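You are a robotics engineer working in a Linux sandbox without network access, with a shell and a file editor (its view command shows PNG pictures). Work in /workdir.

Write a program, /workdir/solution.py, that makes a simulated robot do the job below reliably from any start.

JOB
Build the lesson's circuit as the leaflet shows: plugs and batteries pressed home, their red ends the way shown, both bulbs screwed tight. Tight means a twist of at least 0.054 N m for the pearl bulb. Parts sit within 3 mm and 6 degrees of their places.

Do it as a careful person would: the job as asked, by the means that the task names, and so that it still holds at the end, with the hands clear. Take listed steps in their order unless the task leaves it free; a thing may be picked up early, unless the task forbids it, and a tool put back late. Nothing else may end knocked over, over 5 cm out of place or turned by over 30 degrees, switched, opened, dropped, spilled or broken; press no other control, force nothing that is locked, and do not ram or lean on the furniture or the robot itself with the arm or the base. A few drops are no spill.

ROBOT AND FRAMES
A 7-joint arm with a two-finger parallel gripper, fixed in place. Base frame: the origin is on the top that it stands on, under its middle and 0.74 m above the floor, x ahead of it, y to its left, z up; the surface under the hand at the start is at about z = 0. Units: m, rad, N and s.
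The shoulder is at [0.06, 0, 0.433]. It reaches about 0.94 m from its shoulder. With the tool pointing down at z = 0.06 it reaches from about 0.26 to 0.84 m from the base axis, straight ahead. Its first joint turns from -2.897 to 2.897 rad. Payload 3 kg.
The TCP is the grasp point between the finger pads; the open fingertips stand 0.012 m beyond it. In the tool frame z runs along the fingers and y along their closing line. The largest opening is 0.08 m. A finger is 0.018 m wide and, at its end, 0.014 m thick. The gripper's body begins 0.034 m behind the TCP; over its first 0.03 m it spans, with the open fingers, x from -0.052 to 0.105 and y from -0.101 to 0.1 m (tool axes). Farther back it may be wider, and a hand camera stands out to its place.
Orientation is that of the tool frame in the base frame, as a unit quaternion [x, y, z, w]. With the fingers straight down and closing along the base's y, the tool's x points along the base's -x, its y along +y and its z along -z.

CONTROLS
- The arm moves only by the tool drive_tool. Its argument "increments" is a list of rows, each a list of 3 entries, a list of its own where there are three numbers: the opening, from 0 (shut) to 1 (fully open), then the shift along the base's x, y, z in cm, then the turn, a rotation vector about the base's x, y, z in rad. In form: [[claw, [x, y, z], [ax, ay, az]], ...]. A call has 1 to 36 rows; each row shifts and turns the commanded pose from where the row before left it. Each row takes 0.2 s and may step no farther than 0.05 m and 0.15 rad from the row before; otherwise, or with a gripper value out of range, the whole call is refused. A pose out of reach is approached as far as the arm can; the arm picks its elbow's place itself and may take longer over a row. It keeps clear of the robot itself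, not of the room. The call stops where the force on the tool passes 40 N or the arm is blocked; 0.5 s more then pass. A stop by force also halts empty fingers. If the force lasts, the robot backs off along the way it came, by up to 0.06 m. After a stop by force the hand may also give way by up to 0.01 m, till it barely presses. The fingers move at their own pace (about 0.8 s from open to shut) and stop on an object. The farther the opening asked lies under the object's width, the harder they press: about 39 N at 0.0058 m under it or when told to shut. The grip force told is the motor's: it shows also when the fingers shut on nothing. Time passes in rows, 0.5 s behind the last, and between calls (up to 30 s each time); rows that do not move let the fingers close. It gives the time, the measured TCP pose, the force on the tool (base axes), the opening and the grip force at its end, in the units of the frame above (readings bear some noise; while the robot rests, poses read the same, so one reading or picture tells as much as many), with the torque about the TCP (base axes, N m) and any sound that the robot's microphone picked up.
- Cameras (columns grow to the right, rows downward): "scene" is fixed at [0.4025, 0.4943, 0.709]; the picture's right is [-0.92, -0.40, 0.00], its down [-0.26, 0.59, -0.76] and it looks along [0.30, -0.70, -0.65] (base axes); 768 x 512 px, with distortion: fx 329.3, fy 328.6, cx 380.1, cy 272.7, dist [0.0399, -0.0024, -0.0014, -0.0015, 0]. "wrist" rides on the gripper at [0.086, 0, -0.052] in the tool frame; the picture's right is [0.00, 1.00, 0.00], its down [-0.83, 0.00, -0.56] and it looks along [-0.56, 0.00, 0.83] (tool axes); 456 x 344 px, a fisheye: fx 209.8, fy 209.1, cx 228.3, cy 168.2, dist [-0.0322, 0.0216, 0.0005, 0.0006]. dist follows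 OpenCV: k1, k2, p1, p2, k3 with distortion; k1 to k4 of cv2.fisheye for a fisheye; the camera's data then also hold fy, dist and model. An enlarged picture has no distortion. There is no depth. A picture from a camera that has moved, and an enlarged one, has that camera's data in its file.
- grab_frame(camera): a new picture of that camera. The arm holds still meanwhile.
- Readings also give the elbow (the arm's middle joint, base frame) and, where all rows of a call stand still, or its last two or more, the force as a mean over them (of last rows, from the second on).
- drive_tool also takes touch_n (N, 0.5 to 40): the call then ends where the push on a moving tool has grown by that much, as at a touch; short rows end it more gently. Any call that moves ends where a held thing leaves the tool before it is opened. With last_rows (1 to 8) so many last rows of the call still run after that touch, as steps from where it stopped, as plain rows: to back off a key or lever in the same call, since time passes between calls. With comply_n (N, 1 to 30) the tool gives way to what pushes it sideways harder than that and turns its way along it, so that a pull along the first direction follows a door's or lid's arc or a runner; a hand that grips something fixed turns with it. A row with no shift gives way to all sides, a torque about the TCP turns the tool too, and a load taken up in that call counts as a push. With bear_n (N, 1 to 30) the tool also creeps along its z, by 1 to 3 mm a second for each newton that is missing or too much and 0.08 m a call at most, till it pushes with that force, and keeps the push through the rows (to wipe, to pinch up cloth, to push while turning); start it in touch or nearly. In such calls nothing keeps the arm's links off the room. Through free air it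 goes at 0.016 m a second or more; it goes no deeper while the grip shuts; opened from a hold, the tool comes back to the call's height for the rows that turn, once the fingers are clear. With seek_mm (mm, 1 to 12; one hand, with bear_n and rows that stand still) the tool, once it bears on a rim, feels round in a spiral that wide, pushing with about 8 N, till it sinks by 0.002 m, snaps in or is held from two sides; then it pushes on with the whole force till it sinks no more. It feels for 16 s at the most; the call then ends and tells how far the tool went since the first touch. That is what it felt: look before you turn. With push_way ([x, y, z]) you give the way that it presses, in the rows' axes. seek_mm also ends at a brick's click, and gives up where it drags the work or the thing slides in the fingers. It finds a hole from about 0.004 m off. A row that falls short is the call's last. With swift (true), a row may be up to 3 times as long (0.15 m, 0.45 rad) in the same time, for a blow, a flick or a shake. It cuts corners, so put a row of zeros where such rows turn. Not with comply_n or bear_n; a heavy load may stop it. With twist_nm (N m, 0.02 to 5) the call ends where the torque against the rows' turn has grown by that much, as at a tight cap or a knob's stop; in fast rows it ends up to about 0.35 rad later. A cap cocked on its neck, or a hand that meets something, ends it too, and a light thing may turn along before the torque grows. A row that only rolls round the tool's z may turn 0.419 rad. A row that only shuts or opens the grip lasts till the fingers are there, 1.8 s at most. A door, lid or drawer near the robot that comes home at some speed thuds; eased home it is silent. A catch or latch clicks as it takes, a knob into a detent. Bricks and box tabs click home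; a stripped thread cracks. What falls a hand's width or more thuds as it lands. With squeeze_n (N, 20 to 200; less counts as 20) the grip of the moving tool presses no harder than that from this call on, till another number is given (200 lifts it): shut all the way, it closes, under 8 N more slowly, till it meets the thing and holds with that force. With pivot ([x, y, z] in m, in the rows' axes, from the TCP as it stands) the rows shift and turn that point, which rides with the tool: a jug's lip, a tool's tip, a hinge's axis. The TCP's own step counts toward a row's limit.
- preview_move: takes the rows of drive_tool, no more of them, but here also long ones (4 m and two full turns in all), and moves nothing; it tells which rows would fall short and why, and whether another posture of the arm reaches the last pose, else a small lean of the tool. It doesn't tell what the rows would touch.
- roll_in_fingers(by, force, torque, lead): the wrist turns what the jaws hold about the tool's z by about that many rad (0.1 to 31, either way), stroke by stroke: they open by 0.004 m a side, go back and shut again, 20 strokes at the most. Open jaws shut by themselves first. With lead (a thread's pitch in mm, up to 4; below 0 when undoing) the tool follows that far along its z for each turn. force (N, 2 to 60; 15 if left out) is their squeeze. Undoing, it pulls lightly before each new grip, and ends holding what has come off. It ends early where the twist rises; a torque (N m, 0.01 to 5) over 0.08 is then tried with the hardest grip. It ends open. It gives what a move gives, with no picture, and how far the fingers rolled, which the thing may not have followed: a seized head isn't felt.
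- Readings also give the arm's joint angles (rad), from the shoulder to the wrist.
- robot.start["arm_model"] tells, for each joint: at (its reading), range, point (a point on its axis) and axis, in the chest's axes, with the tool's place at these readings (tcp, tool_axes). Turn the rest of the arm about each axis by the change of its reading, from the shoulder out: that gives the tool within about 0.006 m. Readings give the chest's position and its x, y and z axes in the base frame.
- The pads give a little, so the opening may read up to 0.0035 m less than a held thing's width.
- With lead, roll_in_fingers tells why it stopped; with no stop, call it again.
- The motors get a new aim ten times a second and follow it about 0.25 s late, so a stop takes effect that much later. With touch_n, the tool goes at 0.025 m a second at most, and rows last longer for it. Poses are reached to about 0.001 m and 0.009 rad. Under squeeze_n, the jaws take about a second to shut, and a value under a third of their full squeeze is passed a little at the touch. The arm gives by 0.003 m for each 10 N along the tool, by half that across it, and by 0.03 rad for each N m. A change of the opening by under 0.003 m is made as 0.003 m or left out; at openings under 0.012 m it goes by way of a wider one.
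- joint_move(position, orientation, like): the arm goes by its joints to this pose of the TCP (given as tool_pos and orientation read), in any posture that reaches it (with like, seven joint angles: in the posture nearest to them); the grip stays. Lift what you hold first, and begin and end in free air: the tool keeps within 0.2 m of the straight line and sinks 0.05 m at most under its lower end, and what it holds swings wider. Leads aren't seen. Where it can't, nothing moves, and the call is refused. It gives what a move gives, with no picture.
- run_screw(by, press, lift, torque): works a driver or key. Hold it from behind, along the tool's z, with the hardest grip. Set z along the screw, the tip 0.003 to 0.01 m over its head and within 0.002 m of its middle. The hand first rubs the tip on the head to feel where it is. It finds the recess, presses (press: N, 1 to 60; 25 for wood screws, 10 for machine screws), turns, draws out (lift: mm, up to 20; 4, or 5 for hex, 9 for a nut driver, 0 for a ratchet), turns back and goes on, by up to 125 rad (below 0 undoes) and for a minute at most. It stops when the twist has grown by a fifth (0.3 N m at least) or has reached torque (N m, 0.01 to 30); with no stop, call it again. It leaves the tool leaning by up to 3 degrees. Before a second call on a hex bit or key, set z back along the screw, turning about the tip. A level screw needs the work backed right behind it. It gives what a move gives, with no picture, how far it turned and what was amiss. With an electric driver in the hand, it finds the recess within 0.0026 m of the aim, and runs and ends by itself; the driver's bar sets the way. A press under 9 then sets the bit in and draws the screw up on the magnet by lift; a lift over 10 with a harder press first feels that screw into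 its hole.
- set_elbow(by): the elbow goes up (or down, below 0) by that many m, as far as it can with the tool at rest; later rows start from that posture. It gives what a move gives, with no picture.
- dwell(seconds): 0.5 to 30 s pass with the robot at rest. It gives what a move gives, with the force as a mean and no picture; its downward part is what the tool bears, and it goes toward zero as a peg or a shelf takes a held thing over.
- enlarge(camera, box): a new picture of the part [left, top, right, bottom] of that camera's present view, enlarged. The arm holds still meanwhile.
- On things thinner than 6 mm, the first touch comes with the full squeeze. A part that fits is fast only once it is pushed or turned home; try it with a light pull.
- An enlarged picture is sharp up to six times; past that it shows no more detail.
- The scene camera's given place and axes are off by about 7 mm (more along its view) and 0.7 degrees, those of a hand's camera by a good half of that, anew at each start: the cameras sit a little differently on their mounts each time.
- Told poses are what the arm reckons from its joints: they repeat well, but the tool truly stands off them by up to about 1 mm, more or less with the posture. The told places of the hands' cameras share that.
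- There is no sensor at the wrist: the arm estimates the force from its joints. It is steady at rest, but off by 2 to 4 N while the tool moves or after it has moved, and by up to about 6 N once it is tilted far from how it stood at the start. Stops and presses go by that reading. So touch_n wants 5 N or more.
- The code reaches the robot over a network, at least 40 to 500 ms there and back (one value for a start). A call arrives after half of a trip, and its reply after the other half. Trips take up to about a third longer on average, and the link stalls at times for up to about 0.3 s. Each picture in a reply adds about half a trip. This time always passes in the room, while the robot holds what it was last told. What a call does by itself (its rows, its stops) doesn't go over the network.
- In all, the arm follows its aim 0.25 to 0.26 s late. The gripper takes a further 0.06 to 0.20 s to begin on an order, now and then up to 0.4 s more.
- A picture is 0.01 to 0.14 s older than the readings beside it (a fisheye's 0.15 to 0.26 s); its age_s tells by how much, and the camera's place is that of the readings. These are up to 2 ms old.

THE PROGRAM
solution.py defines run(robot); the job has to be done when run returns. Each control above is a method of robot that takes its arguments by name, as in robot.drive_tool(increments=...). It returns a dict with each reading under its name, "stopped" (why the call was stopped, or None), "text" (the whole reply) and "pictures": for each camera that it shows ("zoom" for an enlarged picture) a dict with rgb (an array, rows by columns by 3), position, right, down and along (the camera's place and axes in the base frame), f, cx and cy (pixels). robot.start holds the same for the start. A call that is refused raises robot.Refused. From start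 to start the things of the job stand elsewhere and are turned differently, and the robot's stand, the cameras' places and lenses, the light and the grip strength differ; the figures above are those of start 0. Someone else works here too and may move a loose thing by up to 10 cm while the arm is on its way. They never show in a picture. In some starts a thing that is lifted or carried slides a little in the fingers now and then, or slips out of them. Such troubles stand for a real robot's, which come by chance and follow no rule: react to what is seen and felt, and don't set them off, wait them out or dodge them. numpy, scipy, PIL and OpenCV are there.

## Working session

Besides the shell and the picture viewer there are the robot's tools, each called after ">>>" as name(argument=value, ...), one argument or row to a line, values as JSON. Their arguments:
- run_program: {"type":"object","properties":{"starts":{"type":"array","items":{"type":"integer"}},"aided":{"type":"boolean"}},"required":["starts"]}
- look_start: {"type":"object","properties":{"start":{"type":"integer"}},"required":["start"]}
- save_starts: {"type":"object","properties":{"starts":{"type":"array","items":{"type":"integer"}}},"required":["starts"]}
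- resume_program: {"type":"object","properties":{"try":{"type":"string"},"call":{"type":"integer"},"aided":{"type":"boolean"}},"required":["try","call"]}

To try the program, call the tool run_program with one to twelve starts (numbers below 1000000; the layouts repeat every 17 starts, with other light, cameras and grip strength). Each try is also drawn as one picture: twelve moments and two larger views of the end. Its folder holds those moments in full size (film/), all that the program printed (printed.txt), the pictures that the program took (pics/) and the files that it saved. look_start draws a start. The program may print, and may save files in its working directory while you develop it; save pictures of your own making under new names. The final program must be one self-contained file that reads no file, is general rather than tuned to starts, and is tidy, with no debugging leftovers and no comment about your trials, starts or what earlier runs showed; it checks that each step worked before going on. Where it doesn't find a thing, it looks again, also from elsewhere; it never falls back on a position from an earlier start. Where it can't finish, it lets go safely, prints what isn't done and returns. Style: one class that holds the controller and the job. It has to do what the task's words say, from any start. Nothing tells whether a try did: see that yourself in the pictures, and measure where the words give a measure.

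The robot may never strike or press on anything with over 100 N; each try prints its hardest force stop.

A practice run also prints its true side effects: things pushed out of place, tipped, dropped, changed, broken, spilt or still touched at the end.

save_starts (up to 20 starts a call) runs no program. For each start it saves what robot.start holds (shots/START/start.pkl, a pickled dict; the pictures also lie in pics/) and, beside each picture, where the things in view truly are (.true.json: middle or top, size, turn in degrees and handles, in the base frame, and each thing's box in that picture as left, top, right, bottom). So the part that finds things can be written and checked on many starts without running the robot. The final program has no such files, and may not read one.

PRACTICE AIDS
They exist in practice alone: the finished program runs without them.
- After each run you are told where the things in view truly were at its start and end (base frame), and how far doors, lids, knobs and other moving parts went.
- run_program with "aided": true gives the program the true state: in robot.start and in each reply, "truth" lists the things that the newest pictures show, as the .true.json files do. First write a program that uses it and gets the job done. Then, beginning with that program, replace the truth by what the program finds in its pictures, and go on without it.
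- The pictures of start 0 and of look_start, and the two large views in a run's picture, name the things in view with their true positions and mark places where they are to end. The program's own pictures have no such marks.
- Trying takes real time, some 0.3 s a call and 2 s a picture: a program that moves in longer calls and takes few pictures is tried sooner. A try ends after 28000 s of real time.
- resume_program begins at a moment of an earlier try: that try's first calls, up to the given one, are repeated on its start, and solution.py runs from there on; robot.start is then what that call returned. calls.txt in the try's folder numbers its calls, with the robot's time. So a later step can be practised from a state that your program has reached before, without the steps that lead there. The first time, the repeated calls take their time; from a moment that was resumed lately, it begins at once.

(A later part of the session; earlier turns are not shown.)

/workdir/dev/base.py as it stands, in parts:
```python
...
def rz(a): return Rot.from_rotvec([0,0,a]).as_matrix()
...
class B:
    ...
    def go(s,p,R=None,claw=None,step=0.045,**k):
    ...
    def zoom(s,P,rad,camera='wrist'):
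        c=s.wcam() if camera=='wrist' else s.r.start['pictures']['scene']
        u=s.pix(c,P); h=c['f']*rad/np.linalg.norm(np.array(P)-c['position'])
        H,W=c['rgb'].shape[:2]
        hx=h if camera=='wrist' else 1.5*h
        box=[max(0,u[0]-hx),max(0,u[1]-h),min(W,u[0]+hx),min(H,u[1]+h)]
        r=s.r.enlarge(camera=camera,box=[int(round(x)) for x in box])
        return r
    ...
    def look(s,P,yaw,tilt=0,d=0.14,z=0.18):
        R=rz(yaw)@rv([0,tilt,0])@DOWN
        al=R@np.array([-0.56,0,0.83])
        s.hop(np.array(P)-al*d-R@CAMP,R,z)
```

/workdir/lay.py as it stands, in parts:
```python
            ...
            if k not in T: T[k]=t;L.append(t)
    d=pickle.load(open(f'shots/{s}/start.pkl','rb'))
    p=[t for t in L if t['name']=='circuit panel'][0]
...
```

View /workdir/pics/a.png

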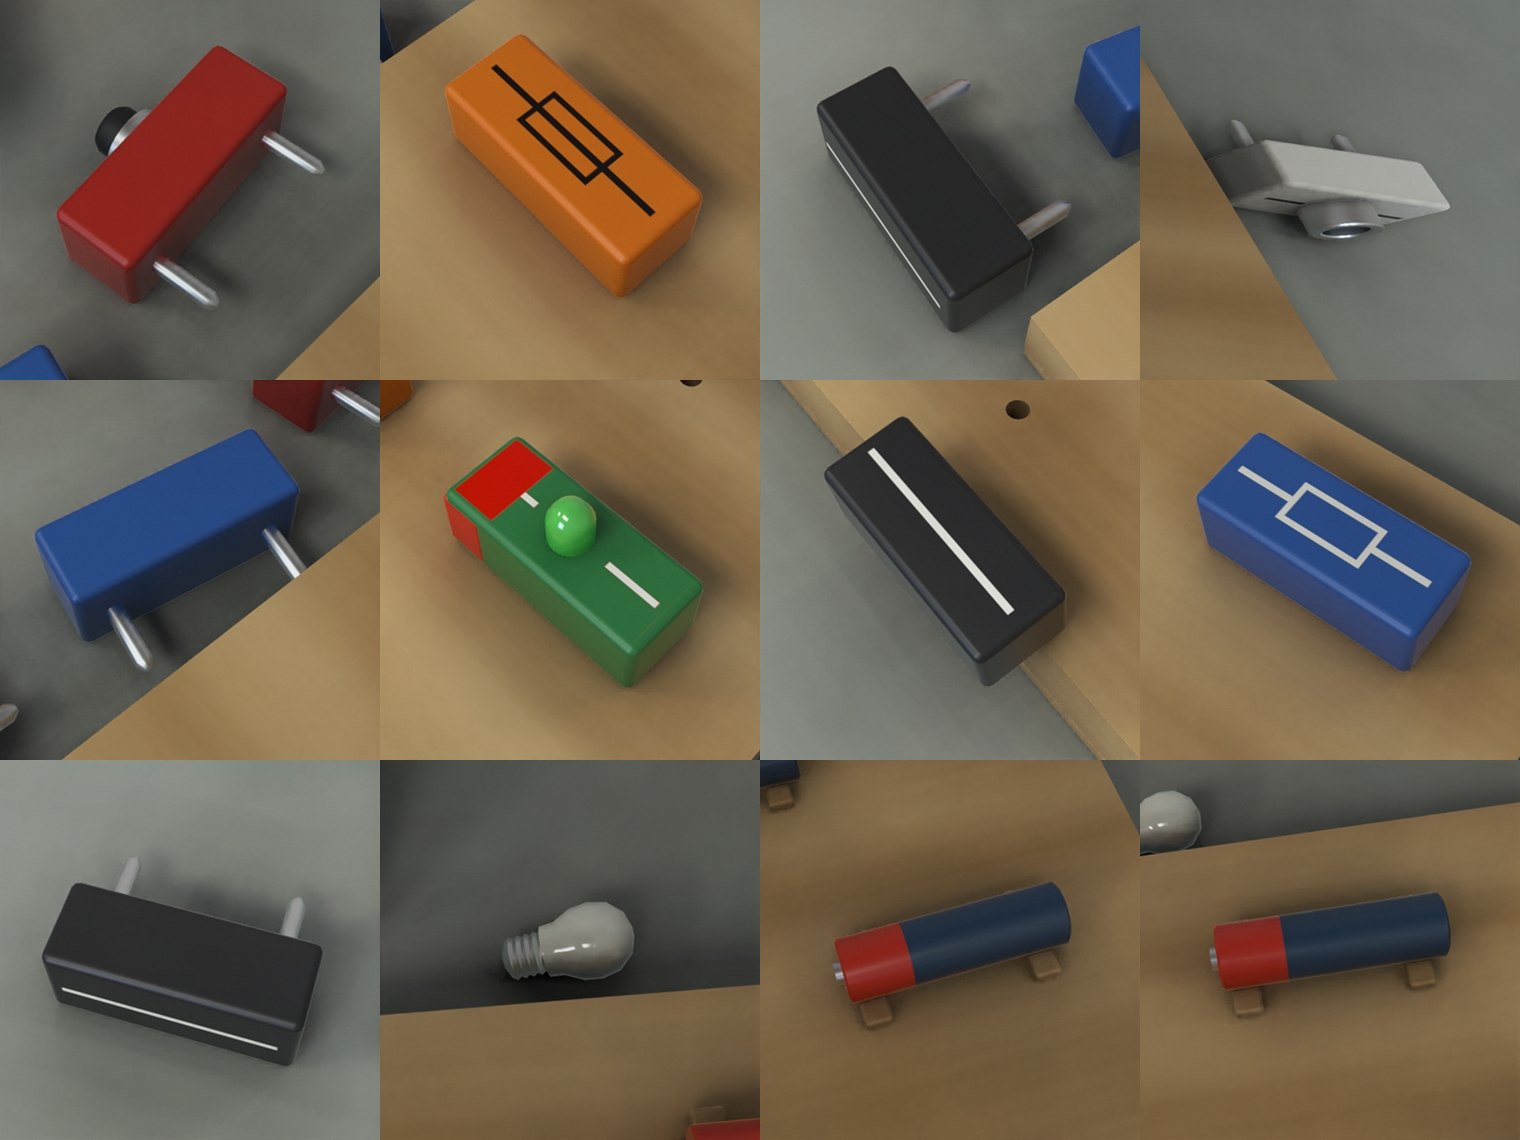

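View /workdir/pics/b.png

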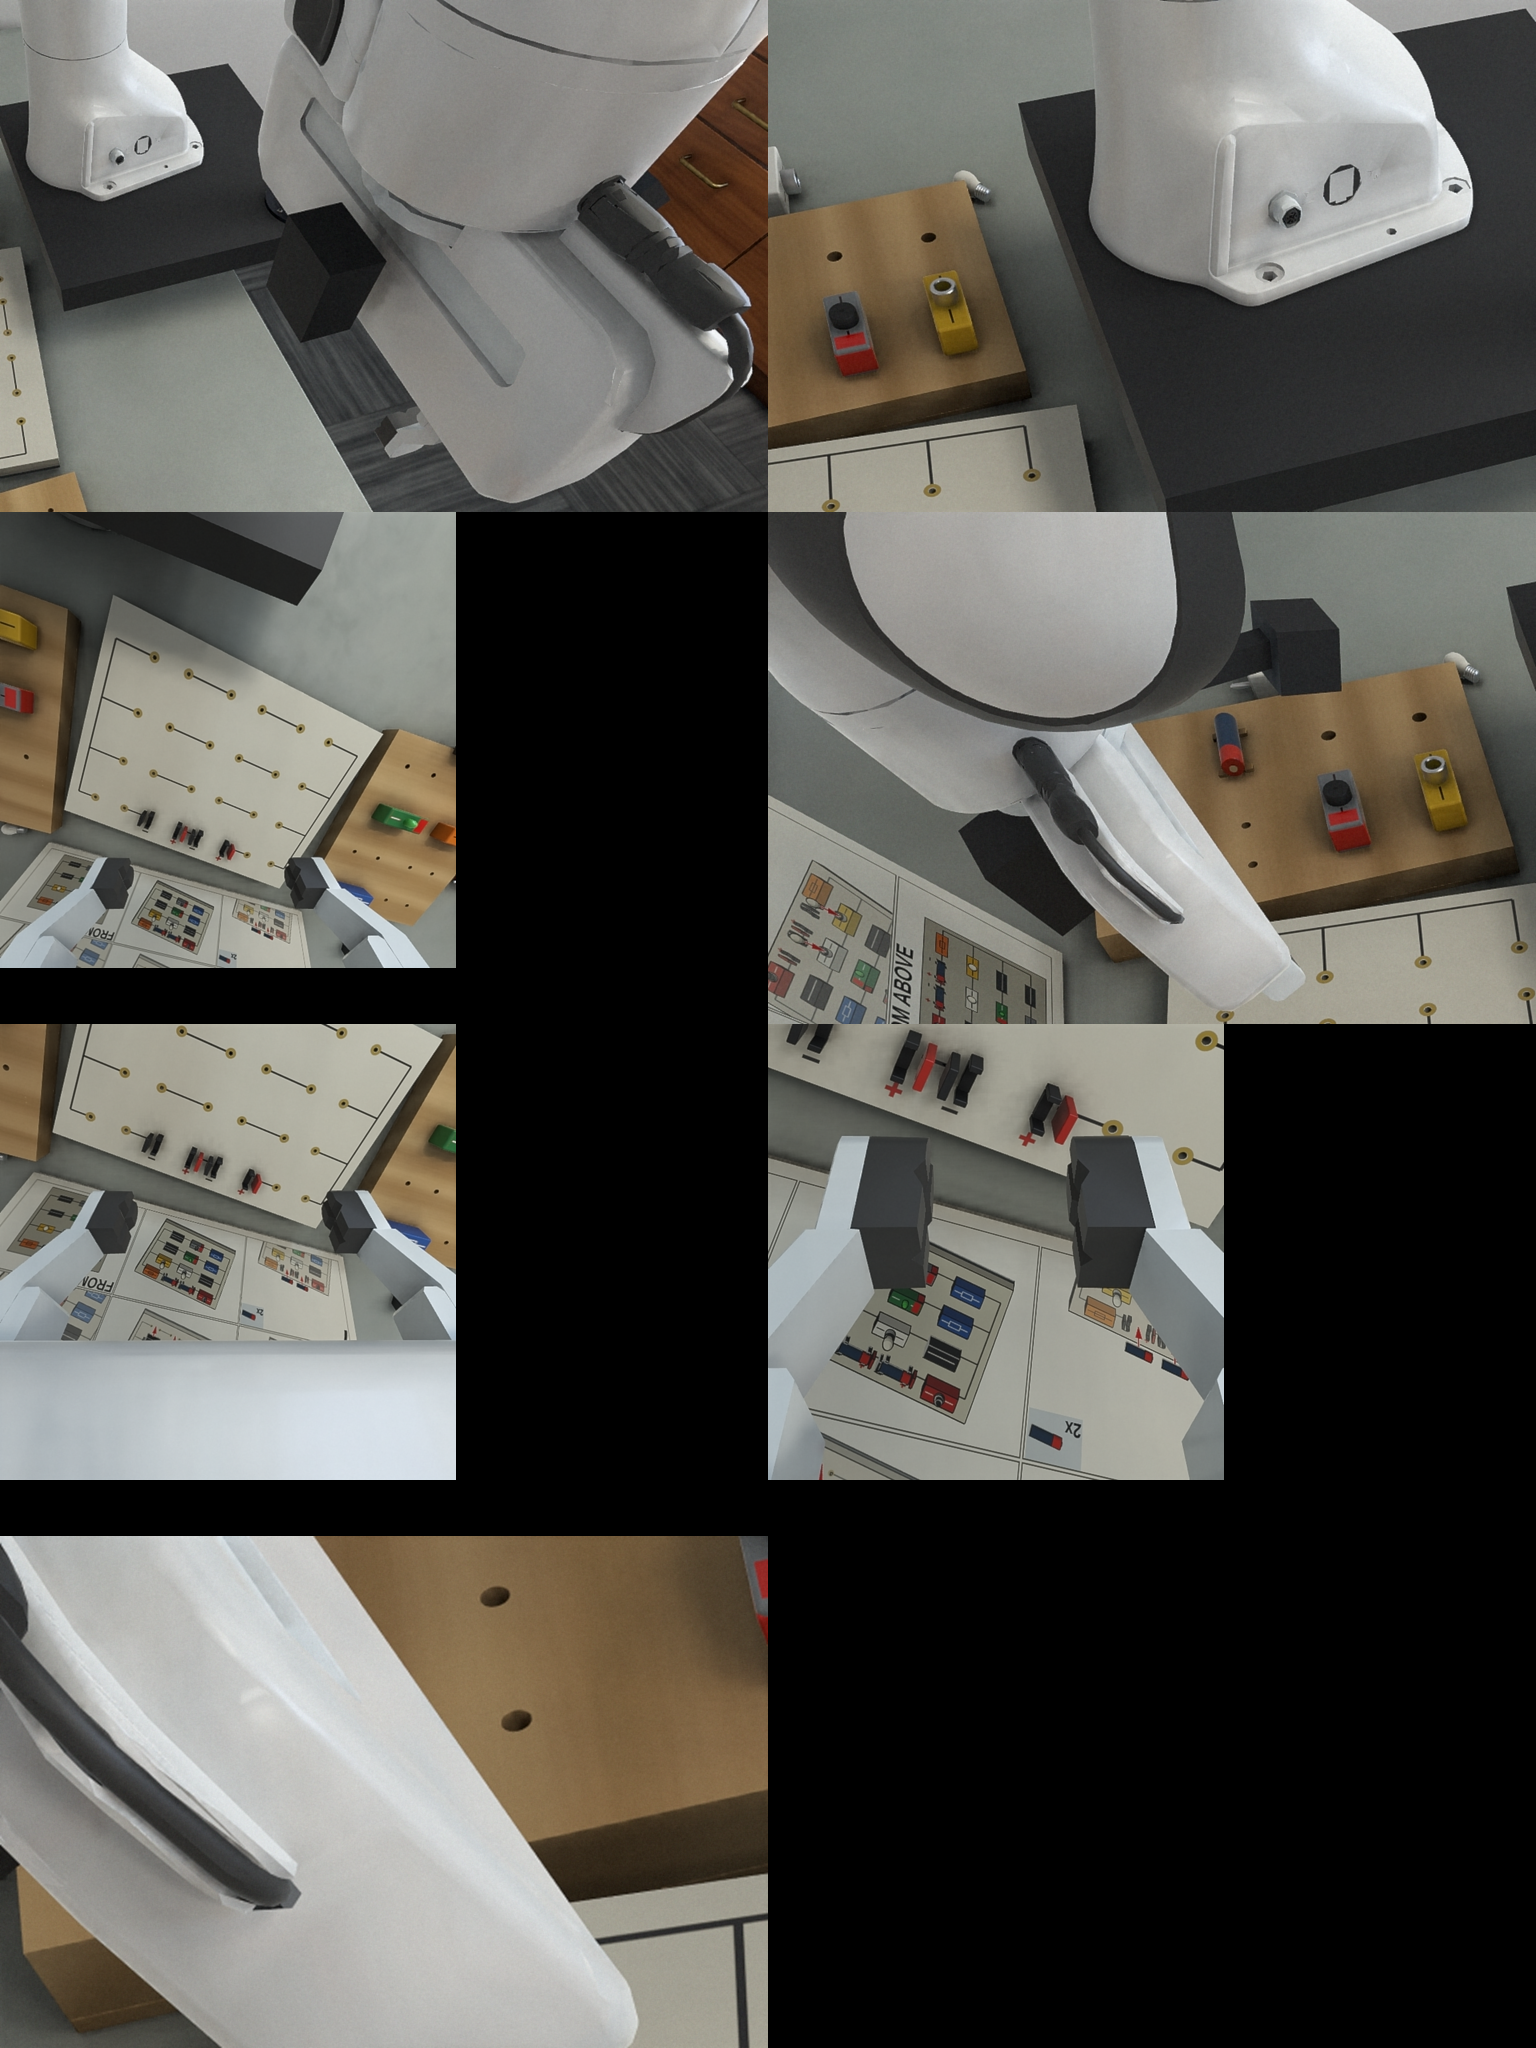

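```bash
cd /workdir; cat dev/base.py > solution.py; cat >> solution.py <<'E'
def run(robot):
    b=B(robot)
    T=robot.start['truth']
    p=[t for t in T if t['name']=='circuit panel'][0]
    a=np.radians(p['yaw']+90); F=rz(a); c=np.array(p['centre']); c[2]=0.02
    log=[]
    def rec(tag,r):
        log.append(dict(tag=tag,pic=list(r['pictures'].values())[0],p=b.p.copy(),R=b.R.copy(),q=b.last['joint angles'],gap=b.last['finger_gap']))
    b.go([b.p[0],b.p[1],0.38]); b.go([0.40,0.2,0.38])
    for yaw,tilt,d,off in [(0,0.3,0.25,[0,0]),(0,0,0.22,[0,0]),(1.2,0.2,0.22,[0,0]),(2.2,0.1,0.22,[0,0]),(2.8,0.0,0.2,[0,0]),(1.0,0,0.15,[0.03,0.07]),(-1.0,0.2,0.22,[0,0]),(-0.3,0,0.15,[0.03,-0.07]),(0,0.5,0.2,[0,0.05])]:
        P=c+F@[*off,0]
        b.look(P,yaw,tilt,d,z=0.2)
        print(b.last['tool_pos'],b.last['joint angles'])
        rec('panel',b.zoom(P,d*0.7))
        rec('fish',robot.grab_frame(camera='wrist'))
    sc=robot.start['pictures']['scene']
    P=np.array([0.42,0.33,0.36])
    v=P-sc['position']; v/=np.linalg.norm(v)
    z=np.array([0,0,-1.]); z-=v*(z@v); z/=np.linalg.norm(z)
    for y in (-v,):
        R=np.column_stack([np.cross(y,z),y,z])
        b.go(P,R); print(b.last['tool_pos'],b.last['orientation'],b.last['joint angles'])
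        rec('hand',b.zoom(b.p-b.R[:,2]*0.06,0.12,'scene'))
        b.go(P,R@rz(-np.pi/2)); print(b.last['tool_pos'],b.last['orientation'],b.last['joint angles'])
        rec('hand',b.zoom(b.p-b.R[:,2]*0.06,0.12,'scene'))
        b.go(P,R@rz(-np.pi)); print(b.last['tool_pos'],b.last['orientation'],b.last['joint angles'])
        rec('hand',b.zoom(b.p-b.R[:,2]*0.06,0.12,'scene'))
    rec('scenepanel',b.zoom(c,0.17,'scene'))
    for g in (1,0.6,0.3,0):
        b.go(b.p,claw=g);b.go(b.p);b.go(b.p)
        rec('fing',b.zoom(b.p,0.06 if g>.5 else 0.03))
    pickle.dump(log,open('log.pkl','wb'))
E
```

```text
(no output)
```

>>> run_program(
  starts=[1],
  aided=true,
)

```text
start 1: the program ran to its end; ended at 72 s after 70 calls; force stops 0; side effects: none; picture: runs/006_start1/film.png
truly, at the start (base frame, m): circuit panel middle [0.334, 0.199, 0.021], turned -93.0 degrees; push switch plug middle [0.35, 0.444, 0.029], turned -90.0 degrees; fuse plug middle [0.445, 0.606, 0.011], turned 143.0 degrees; link plug middle [0.202, 0.643, 0.011], turned -74.0 degrees; white lamp plug middle [0.348, -0.049, 0.03], turned -91.0 degrees; yellow lamp plug middle [0.221, -0.048, 0.03], turned -91.0 degrees; resistor plug middle [0.314, 0.635, 0.011], turned 23.0 degrees; diode plug middle [0.286, 0.444, 0.03], turned -90.0 degrees; link plug middle [0.35, 0.536, 0.025], turned -90.0 degrees; resistor plug middle [0.413, 0.444, 0.025], turned -90.0 degrees; buzzer plug middle [0.284, -0.049, 0.028], turned -91.0 degrees; link plug middle [0.413, 0.536, 0.025], turned -90.0 degrees; pearl bulb middle [0.283, -0.234, 0.007], turned -84.0 degrees; pearl bulb middle [0.381, -0.224, 0.007], turned 166.0 degrees; battery middle [0.347, -0.141, 0.029], turned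 -91.0 degrees; battery middle [0.411, -0.096, 0.029], turned -91.0 degrees
truly, at the end (base frame, m): circuit panel middle [0.334, 0.199, 0.021], turned -93.0 degrees; push switch plug middle [0.35, 0.444, 0.029], turned -90.0 degrees; fuse plug middle [0.445, 0.606, 0.011], turned 143.0 degrees; link plug middle [0.202, 0.643, 0.011], turned -74.0 degrees; white lamp plug middle [0.348, -0.049, 0.03], turned -91.0 degrees; yellow lamp plug middle [0.221, -0.048, 0.03], turned -91.0 degrees; resistor plug middle [0.314, 0.635, 0.011], turned 23.0 degrees; diode plug middle [0.286, 0.444, 0.03], turned -90.0 degrees; link plug middle [0.35, 0.536, 0.025], turned -90.0 degrees; resistor plug middle [0.413, 0.444, 0.025], turned -90.0 degrees; buzzer plug middle [0.284, -0.049, 0.028], turned -91.0 degrees; link plug middle [0.413, 0.536, 0.025], turned -90.0 degrees; pearl bulb middle [0.283, -0.234, 0.007], turned -84.0 degrees; pearl bulb middle [0.381, -0.224, 0.007], turned 166.0 degrees; battery middle [0.347, -0.141, 0.029], turned -91.0 degrees; battery middle [0.411, -0.096, 0.029], turned -91.0 degrees
[0.3291, 0.1994, 0.1849] [0.337, 0.061, 0.255, 2.754, 0.269, 0.599, 0.353]
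[0.2973, 0.1992, 0.1503] [0.393, 0.131, 0.182, 2.953, -0.44, 0.065, 1.009]
[0.3307, 0.1891, 0.1564] [0.216, 0.143, 0.354, 2.801, -0.433, 0.401, -0.213]
[0.3485, 0.18, 0.154] [0.192, 0.162, 0.241, 2.829, -0.792, 0.195, -0.988]
[0.3587, 0.1901, 0.1342] [0.349, 0.257, 0.122, 2.81, -0.382, 0.084, -1.955]
[0.369, 0.269, 0.0922] [0.522, 0.478, 0.093, 2.59, -0.469, 0.089, 0.072]
[0.3288, 0.2079, 0.1553] [0.262, 0.159, 0.443, 2.834, 0.77, 0.192, 0.935]
[0.3618, 0.1264, 0.0929] [0.408, 0.412, -0.119, 2.826, -0.459, -0.101, 1.065]
[0.369, 0.2489, 0.1315] [0.108, 0.45, 0.443, 2.419, 0.103, 0.745, 0.463]
[0.4193, 0.3308, 0.3614] [-0.268, 0.935, 0.222, -0.062] [-0.042, -0.101, 0.651, 2.377, 0.672, 0.935, -0.384]
[0.4203, 0.3292, 0.3598] [0.85, -0.473, -0.202, -0.112] [0.044, -0.091, 0.562, 2.379, 0.658, 0.93, -1.948]
[0.4209, 0.3303, 0.3597] [0.935, 0.269, -0.062, -0.222] [0.126, -0.084, 0.485, 2.377, 0.649, 0.923, -3.513]
```

```bash
cd /workdir; ls runs/006_start1; cat > dev/handview.py <<'E'
import pickle,numpy as np,cv2
from PIL import Image
log=pickle.load(open('runs/006_start1/log.pkl','rb'))
def pix(c,P):
    d=np.array(P)-c['position']; z=d@c['along']
    return np.stack([c['cx']+c['f']*(d@c['right'])/z,c['cy']+c['f']*(d@c['down'])/z],-1)
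ims=[]
for k,l in enumerate([l for l in log if l['tag']=='hand']):
    c=l['pic']; 
    ax=0 if k!=1 else 1
    u=np.arange(-0.14,0.14,0.0004); w=np.arange(-0.2,0.03,0.0004)
    U,W=np.meshgrid(u,w)
    P=l['p']+U[...,None]*l['R'][:,ax]+W[...,None]*l['R'][:,2]
    m=pix(c,P).astype(np.float32)
    im=cv2.remap(c['rgb'],m[...,0],m[...,1],cv2.INTER_LINEAR)
    for x in range(-14,15,2):
        i=int((x/100+0.14)/0.0004); cv2.line(im,(i,0),(i,999),(255,255,0) if x else (255,0,0),1); cv2.putText(im,str(x),(i+2,12),0,0.4,(255,0,0))
    for z in range(-20,3,2):
        i=int((z/100+0.2)/0.0004); cv2.line(im,(0,i),(999,i),(255,255,0) if z else (255,0,0),1); cv2.putText(im,str(z),(2,i-2),0,0.4,(255,0,0))
    ims.append(im)
ims.append(ims[0]*0)
Image.fromarray(np.vstack([np.hstack(ims[:2]),np.hstack(ims[2:])])).save('pics/a.png')
E
python3 dev/handview.py
```

```text
calls.txt
film
film.png
log.pkl
pics
printed.txt
solution.py
```

View /workdir/pics/a.png

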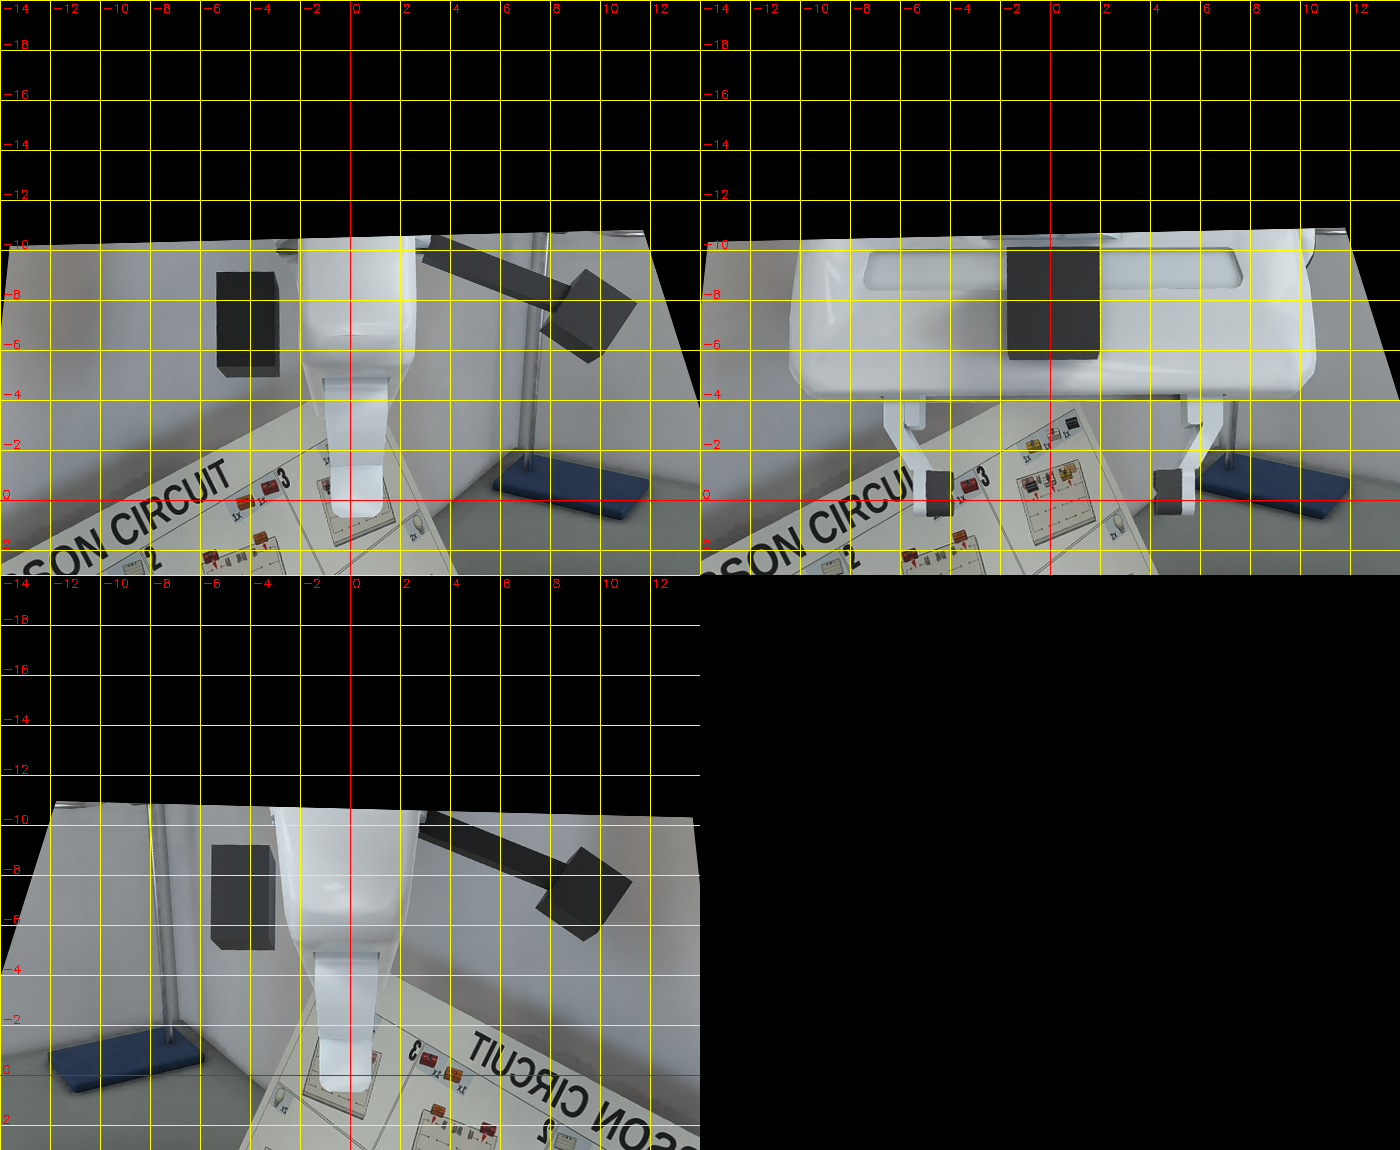

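```bash
cd /workdir; cat > dev/vis.py <<'E'
import pickle,numpy as np,cv2
from PIL import Image
from scipy.spatial.transform import Rotation as Rot
from scipy.optimize import least_squares
def rz(a): return Rot.from_rotvec([0,0,a]).as_matrix()
def rv(v): return Rot.from_rotvec(v).as_matrix()
def pix(c,P):
    d=np.array(P)-c['position']; x,y,z=d@c['right'],d@c['down'],d@c['along']
    if c.get('model')=='fisheye':
        r=np.hypot(x,y)+1e-12; th=np.arctan2(r,z); k=c['dist']
        t=th*(1+k[0]*th**2+k[1]*th**4+k[2]*th**6+k[3]*th**8)
        return np.stack([c['cx']+c['f']*t*x/r,c['cy']+c['fy']*t*y/r],-1)
    return np.stack([c['cx']+c['f']*x/z,c['cy']+c['f']*y/z],-1)
def rect(c,o,ex,ey,ur,vr,res):
    u=np.arange(*ur,res); v=np.arange(*vr,res); U,V=np.meshgrid(u,v)
    m=pix(c,np.array(o)+U[...,None]*ex+V[...,None]*ey).astype(np.float32)
    return cv2.remap(c['rgb'],m[...,0],m[...,1],cv2.INTER_LINEAR)
def grid(im,ur,vr,res,step,unit=1000):
    im=im.copy()
    for x in np.arange(np.ceil(ur[0]/step)*step,ur[1],step):
        i=int(round((x-ur[0])/res)); cv2.line(im,(i,0),(i,9999),(0,255,255),1); cv2.putText(im,'%g'%round(x*unit,1),(i+2,12),0,0.35,(255,0,0))
    for x in np.arange(np.ceil(vr[0]/step)*step,vr[1],step):
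        i=int(round((x-vr[0])/res)); cv2.line(im,(0,i),(9999,i),(0,255,255),1); cv2.putText(im,'%g'%round(x*unit,1),(2,i-2),0,0.35,(255,0,0))
    return im
E
cat > dev/cal0.py <<'E'
from vis import *
log=pickle.load(open('runs/006_start1/log.pkl','rb'))
V=[l for l in log if l['tag']=='panel']
F=rz(np.radians(-93)); o=np.array([0.334,0.199,0.02]); res=0.0004
obs=[]
for k,l in enumerate(V):
    c=l['pic']
    im=rect(c,o,F[:,0],-F[:,1],(-0.18,0.18),(-0.14,0.14),res)
    if k==0: Image.fromarray(grid(im,(-0.18,0.18),(-0.14,0.14),res,0.02)).save('pics/a.png')
    f=im.astype(float); y=((f[...,0]+f[...,1])/2-f[...,2])/(f.sum(2)/3+20)
    m=(y>0.3).astype(np.uint8)
    cs,_=cv2.findContours(m,cv2.RETR_EXTERNAL,cv2.CHAIN_APPROX_NONE)
    for ct in cs:
        a=cv2.contourArea(ct)
        if not 350<a<900: continue
        (u,v),(d1,d2),_=cv2.fitEllipse(ct)
        if abs(d1-d2)>2.0: continue
        L=np.array([-0.18+u*res,0.14-v*res,0]); P=o+F@L
        obs.append((k,L,pix(c,P),(d1+d2)/2*res))
print(len(obs),np.median([x[3] for x in obs]))
C=[];ids=[]
for k,L,u,d in obs:
    j=[i for i,c in enumerate(C) if np.linalg.norm(c-L)<0.015]
    if not j: C.append(L); j=[len(C)-1]
    ids.append(j[0])
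C=np.array(C); print(len(C))
def cam(c,x):
    A=np.column_stack([c['right'],c['down'],c['along']]); d=dict(c)
    d['position']=c['position']+A@x[:3]; A=A@rv(x[3:6]); d['right'],d['down'],d['along']=A.T
    d['f']=c['f']*(1+x[6]); return d
def resid(x,fix):
    x=x.copy()
    if fix: x[6]=0
    cams=[cam(l['pic'],x) for l in V]; X=x[7:].reshape(-1,3)
    return np.concatenate([(pix(cams[k],o+F@X[j])-u)/cams[k]['f']*np.linalg.norm(o+F@X[j]-cams[k]['position'])*1000 for (k,L,u,d),j in zip(obs,ids)])
for fix in (0,1):
    s=least_squares(resid,np.r_[np.zeros(7),C.ravel()],args=(fix,),loss='soft_l1',f_scale=0.5)
    print('cam',s.x[:3]*1000,np.degrees(s.x[3:6]),s.x[6],'rms',np.sqrt(np.mean(s.fun**2)))
r=s.fun.reshape(-1,2); ks=np.array([x[0] for x in obs])
for k in range(len(V)): print(k,(ks==k).sum(),r[ks==k].mean(0).round(2),r[ks==k].std(0).round(2))
X=s.x[7:].reshape(-1,3)*1000
print(X[np.lexsort((X[:,0],np.round(X[:,1]/20)))].round(1))
E
PYTHONPATH=dev python3 dev/cal0.py
```

```text
Traceback (most recent call last):
  File "/workdir/dev/cal0.py", line 1, in <module>
    from vis import *
  File "/workdir/dev/vis.py", line 1, in <module>
    import pickle,numpy as np,cv2
ModuleNotFoundError: No module named 'cv2'
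```

View /workdir/pics/a.png

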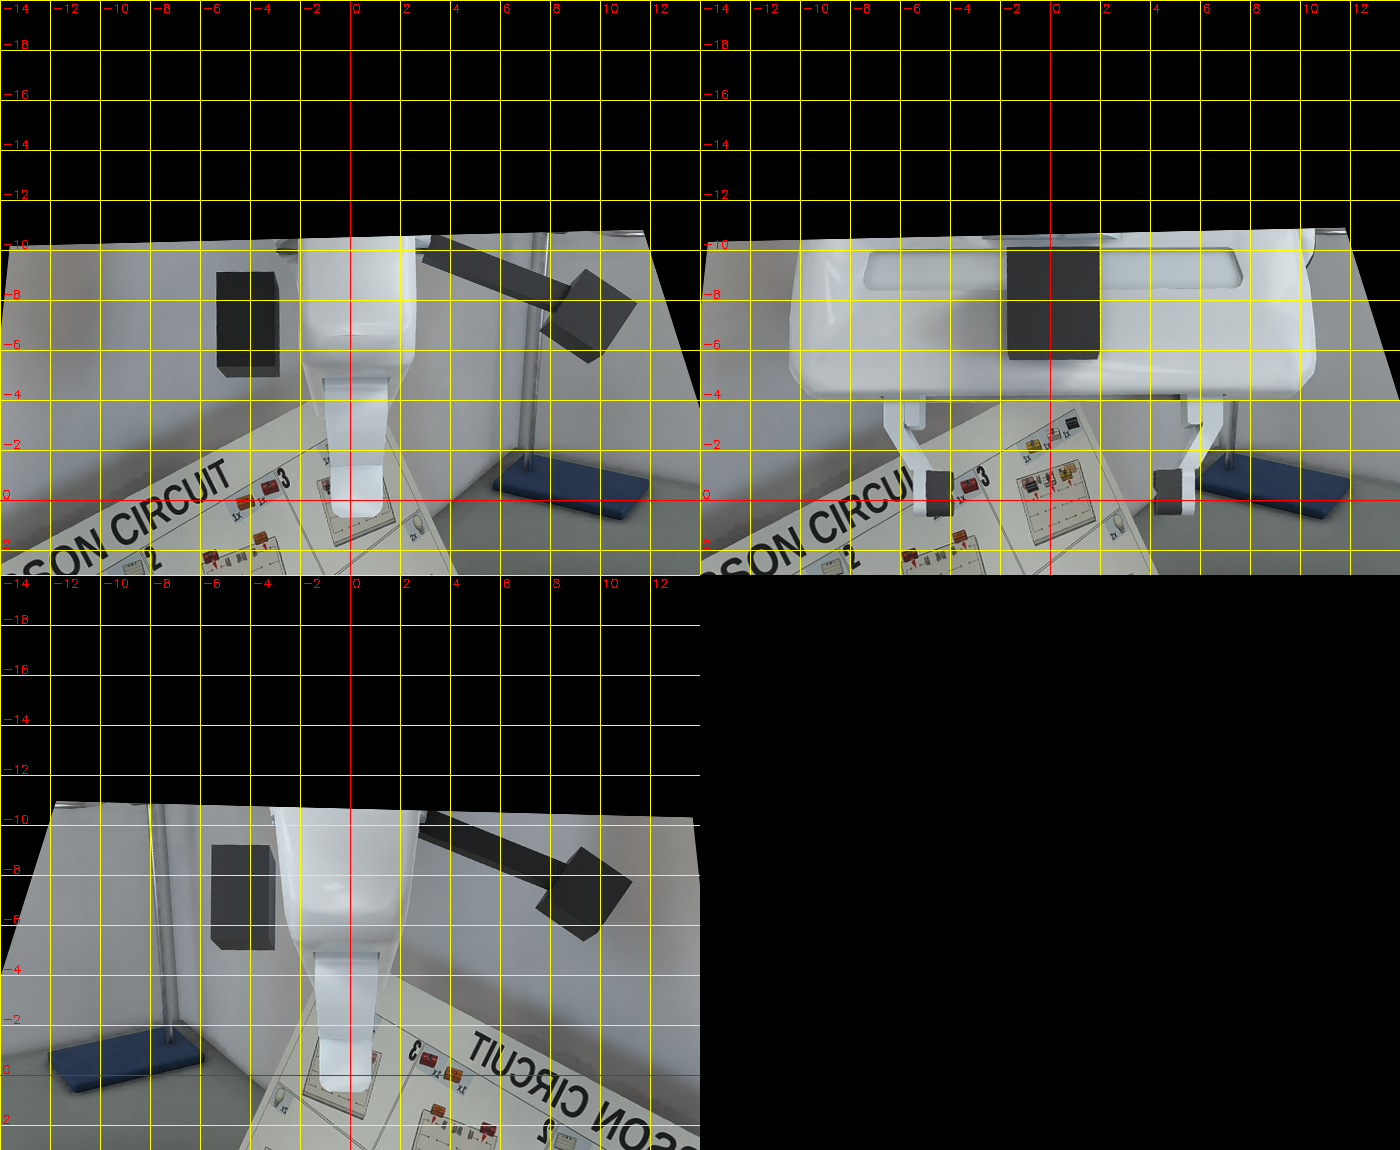

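```bash
cd /workdir; echo $PYTHONPATH; python3 dev/cal0.py
```

```text
16 0.008856558418273926
12
cam [ 0.47278799 -2.74448816 -5.15713976] [ 0.08780224  0.26274287 -0.59689779] 0.003863957149217835 rms 3.0684429550489098e-09
cam [ 0.57024774 -2.39496085 -4.84427753] [ 0.19278612  0.26905721 -0.63733381] -2.589656724641218e-16 rms 6.229386468797341e-10
0 0 [nan nan] [nan nan]
1 0 [nan nan] [nan nan]
2 0 [nan nan] [nan nan]
3 2 [-0.  0.] [0. 0.]
4 2 [ 0. -0.] [0. 0.]
5 6 [-0. -0.] [0. 0.]
6 0 [nan nan] [nan nan]
7 6 [-0.  0.] [0. 0.]
8 0 [nan nan] [nan nan]
[[-68.8 -89.6   0.4]
 [ 68.2 -87.1   1.1]
 [106.8 -86.9   1. ]
 [-69.9 -31.5  -1. ]
 [-18.1 -30.4   5.4]
 [ 18.9 -30.3   5.5]
 [ 68.2 -28.5  -1.1]
 [107.2 -28.3  -0.9]
 [-19.8  28.1  -1.3]
 [ 19.1  28.   -0.2]
 [ 90.7  86.4   1.1]
 [129.   86.5   0.6]]/workdir/dev/cal0.py:40: RuntimeWarning: Mean of empty slice.
  for k in range(len(V)): print(k,(ks==k).sum(),r[ks==k].mean(0).round(2),r[ks==k].std(0).round(2))
numpy/_core/_methods.py:136: RuntimeWarning: invalid value encountered in divide
  ret = um.true_divide(
numpy/_core/_methods.py:222: RuntimeWarning: Degrees of freedom <= 0 for slice
  ret = _var(a, axis=axis, dtype=dtype, out=out, ddof=ddof,
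numpy/_core/_methods.py:180: RuntimeWarning: invalid value encountered in divide
  arrmean = um.true_divide(arrmean, div, out=arrmean,
numpy/_core/_methods.py:211: RuntimeWarning: invalid value encountered in divide
  ret = um.true_divide(
```

```bash
cd /workdir; sed -i 's/350<a<900/220<a<600/' dev/cal0.py; python3 dev/cal0.py 2>&1 | head -50
```

```text
82 0.007905768013000488
22
cam [-1.35474714  0.35757716 -9.35532901] [ 0.19862953  0.28363947 -0.28039923] 0.00213632798125271 rms 0.27726441252137407
cam [-1.47051665  0.39965434 -9.17193269] [ 0.20071504  0.31317255 -0.27438957] -0.204940463095117 rms 0.27855805900116604
0 6 [ 0.09 -0.16] [0.12 0.21]
1 6 [-0.1   0.17] [0.18 0.4 ]
2 11 [-0.4   0.05] [0.21 0.15]
3 5 [0.3  0.48] [0.12 0.13]
4 5 [ 0.06 -0.13] [0.16 0.15]
5 8 [0.39 0.05] [0.15 0.12]
6 11 [ 0.35 -0.08] [0.07 0.09]
7 10 [-0.21 -0.11] [0.16 0.14]
8 20 [-0.15  0.01] [0.25 0.13]
[[-105.7  -87.5    8.1]
 [ -67.9  -87.5    6.9]
 [ -18.3  -87.7    6.9]
 [  19.8  -87.8    6.7]
 [  69.5  -87.8    6.2]
 [ 107.9  -87.8    6.1]
 [-106.2  -29.9    6.4]
 [ -68.   -29.8    6.3]
 [ -18.4  -29.9    7.2]
 [  19.8  -29.9    6.9]
 [  69.3  -29.9    6.7]
 [ 107.4  -29.9    6.7]
 [-105.8   27.5    8.4]
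 [ -68.    28.3    6.3]
 [ -18.4   28.     7.1]
 [  19.8   28.6    6. ]
 [  69.5   28.5    5.9]
 [ 107.7   28.5    5.9]
 [ -88.8   86.5    6.1]
 [  89.4   86.9    6.6]
 [ 128.    86.7    5.3]
 [-198.2  180.3 -172.6]]
```

View /workdir/pics/a.png

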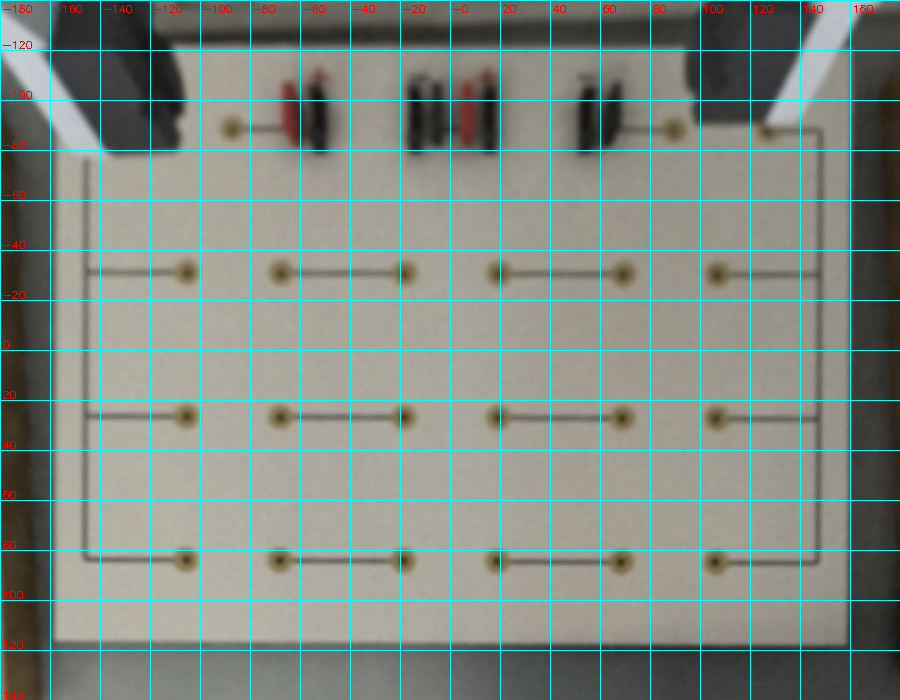

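```bash
cd /workdir; python3 - <<'E'
import re
s=open('dev/vis.py').read()
s=s.replace("    return np.stack([c['cx']+c['f']*x/z,c['cy']+c['f']*y/z],-1)","""    z=np.maximum(z,1e-3); x=x/z; y=y/z
    if c.get('model')=='radial':
        k=c['dist']; r=np.minimum(x*x+y*y,4); g=1+k[0]*r+k[1]*r*r
        x,y=x*g+2*k[2]*x*y+k[3]*(r+2*x*x),y*g+k[2]*(r+2*y*y)+2*k[3]*x*y
    return np.stack([c['cx']+c['f']*x,c['cy']+c.get('fy',c['f'])*y],-1)""")
open('dev/vis.py','w').write(s)
E
cat > dev/tops.py <<'E'
from vis import *
import json
ims=[];pl=[]
for s in range(17):
    d=pickle.load(open(f'shots/{s}/start.pkl','rb')); c=d['pictures']['scene']
    p=[t for t in json.load(open(f'shots/{s}/pics/000_scene.true.json'))['things'] if t['name']=='circuit panel'][0]
    F=rz(np.radians(p['yaw'])); o=np.array(p['centre']); o[2]=0.0
    ur,vr=(-0.75,0.85),(-0.5,0.35)
    im=rect(c,o,F[:,0],-F[:,1],ur,vr,0.0032); cv2.putText(im,str(s),(5,25),0,0.8,(255,0,0),2)
    for x in np.arange(-0.6,0.81,0.2):
        for y in np.arange(-0.4,0.3,0.2): cv2.circle(im,(int((x-ur[0])/0.0032),int((y-vr[0])/0.0032)),1,(0,255,255),-1)
    ims.append(im)
    if s in (3,4,5,9): pl.append(grid(rect(c,[0,0,0.1],np.array([0,-1.,0]),np.array([-1.,0,0]),(-0.3,0.3),(-0.25,0.3),0.0012),(-0.3,0.3),(-0.25,0.3),0.0012,0.05))
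ims.append(ims[0]*0)
Image.fromarray(np.vstack([np.hstack(ims[i:i+3]) for i in range(0,18,3)])).save('pics/a.png')
Image.fromarray(np.vstack([np.hstack(pl[:2]),np.hstack(pl[2:])])).save('pics/b.png')
E
python3 dev/tops.py
```

```text
(no output)
```

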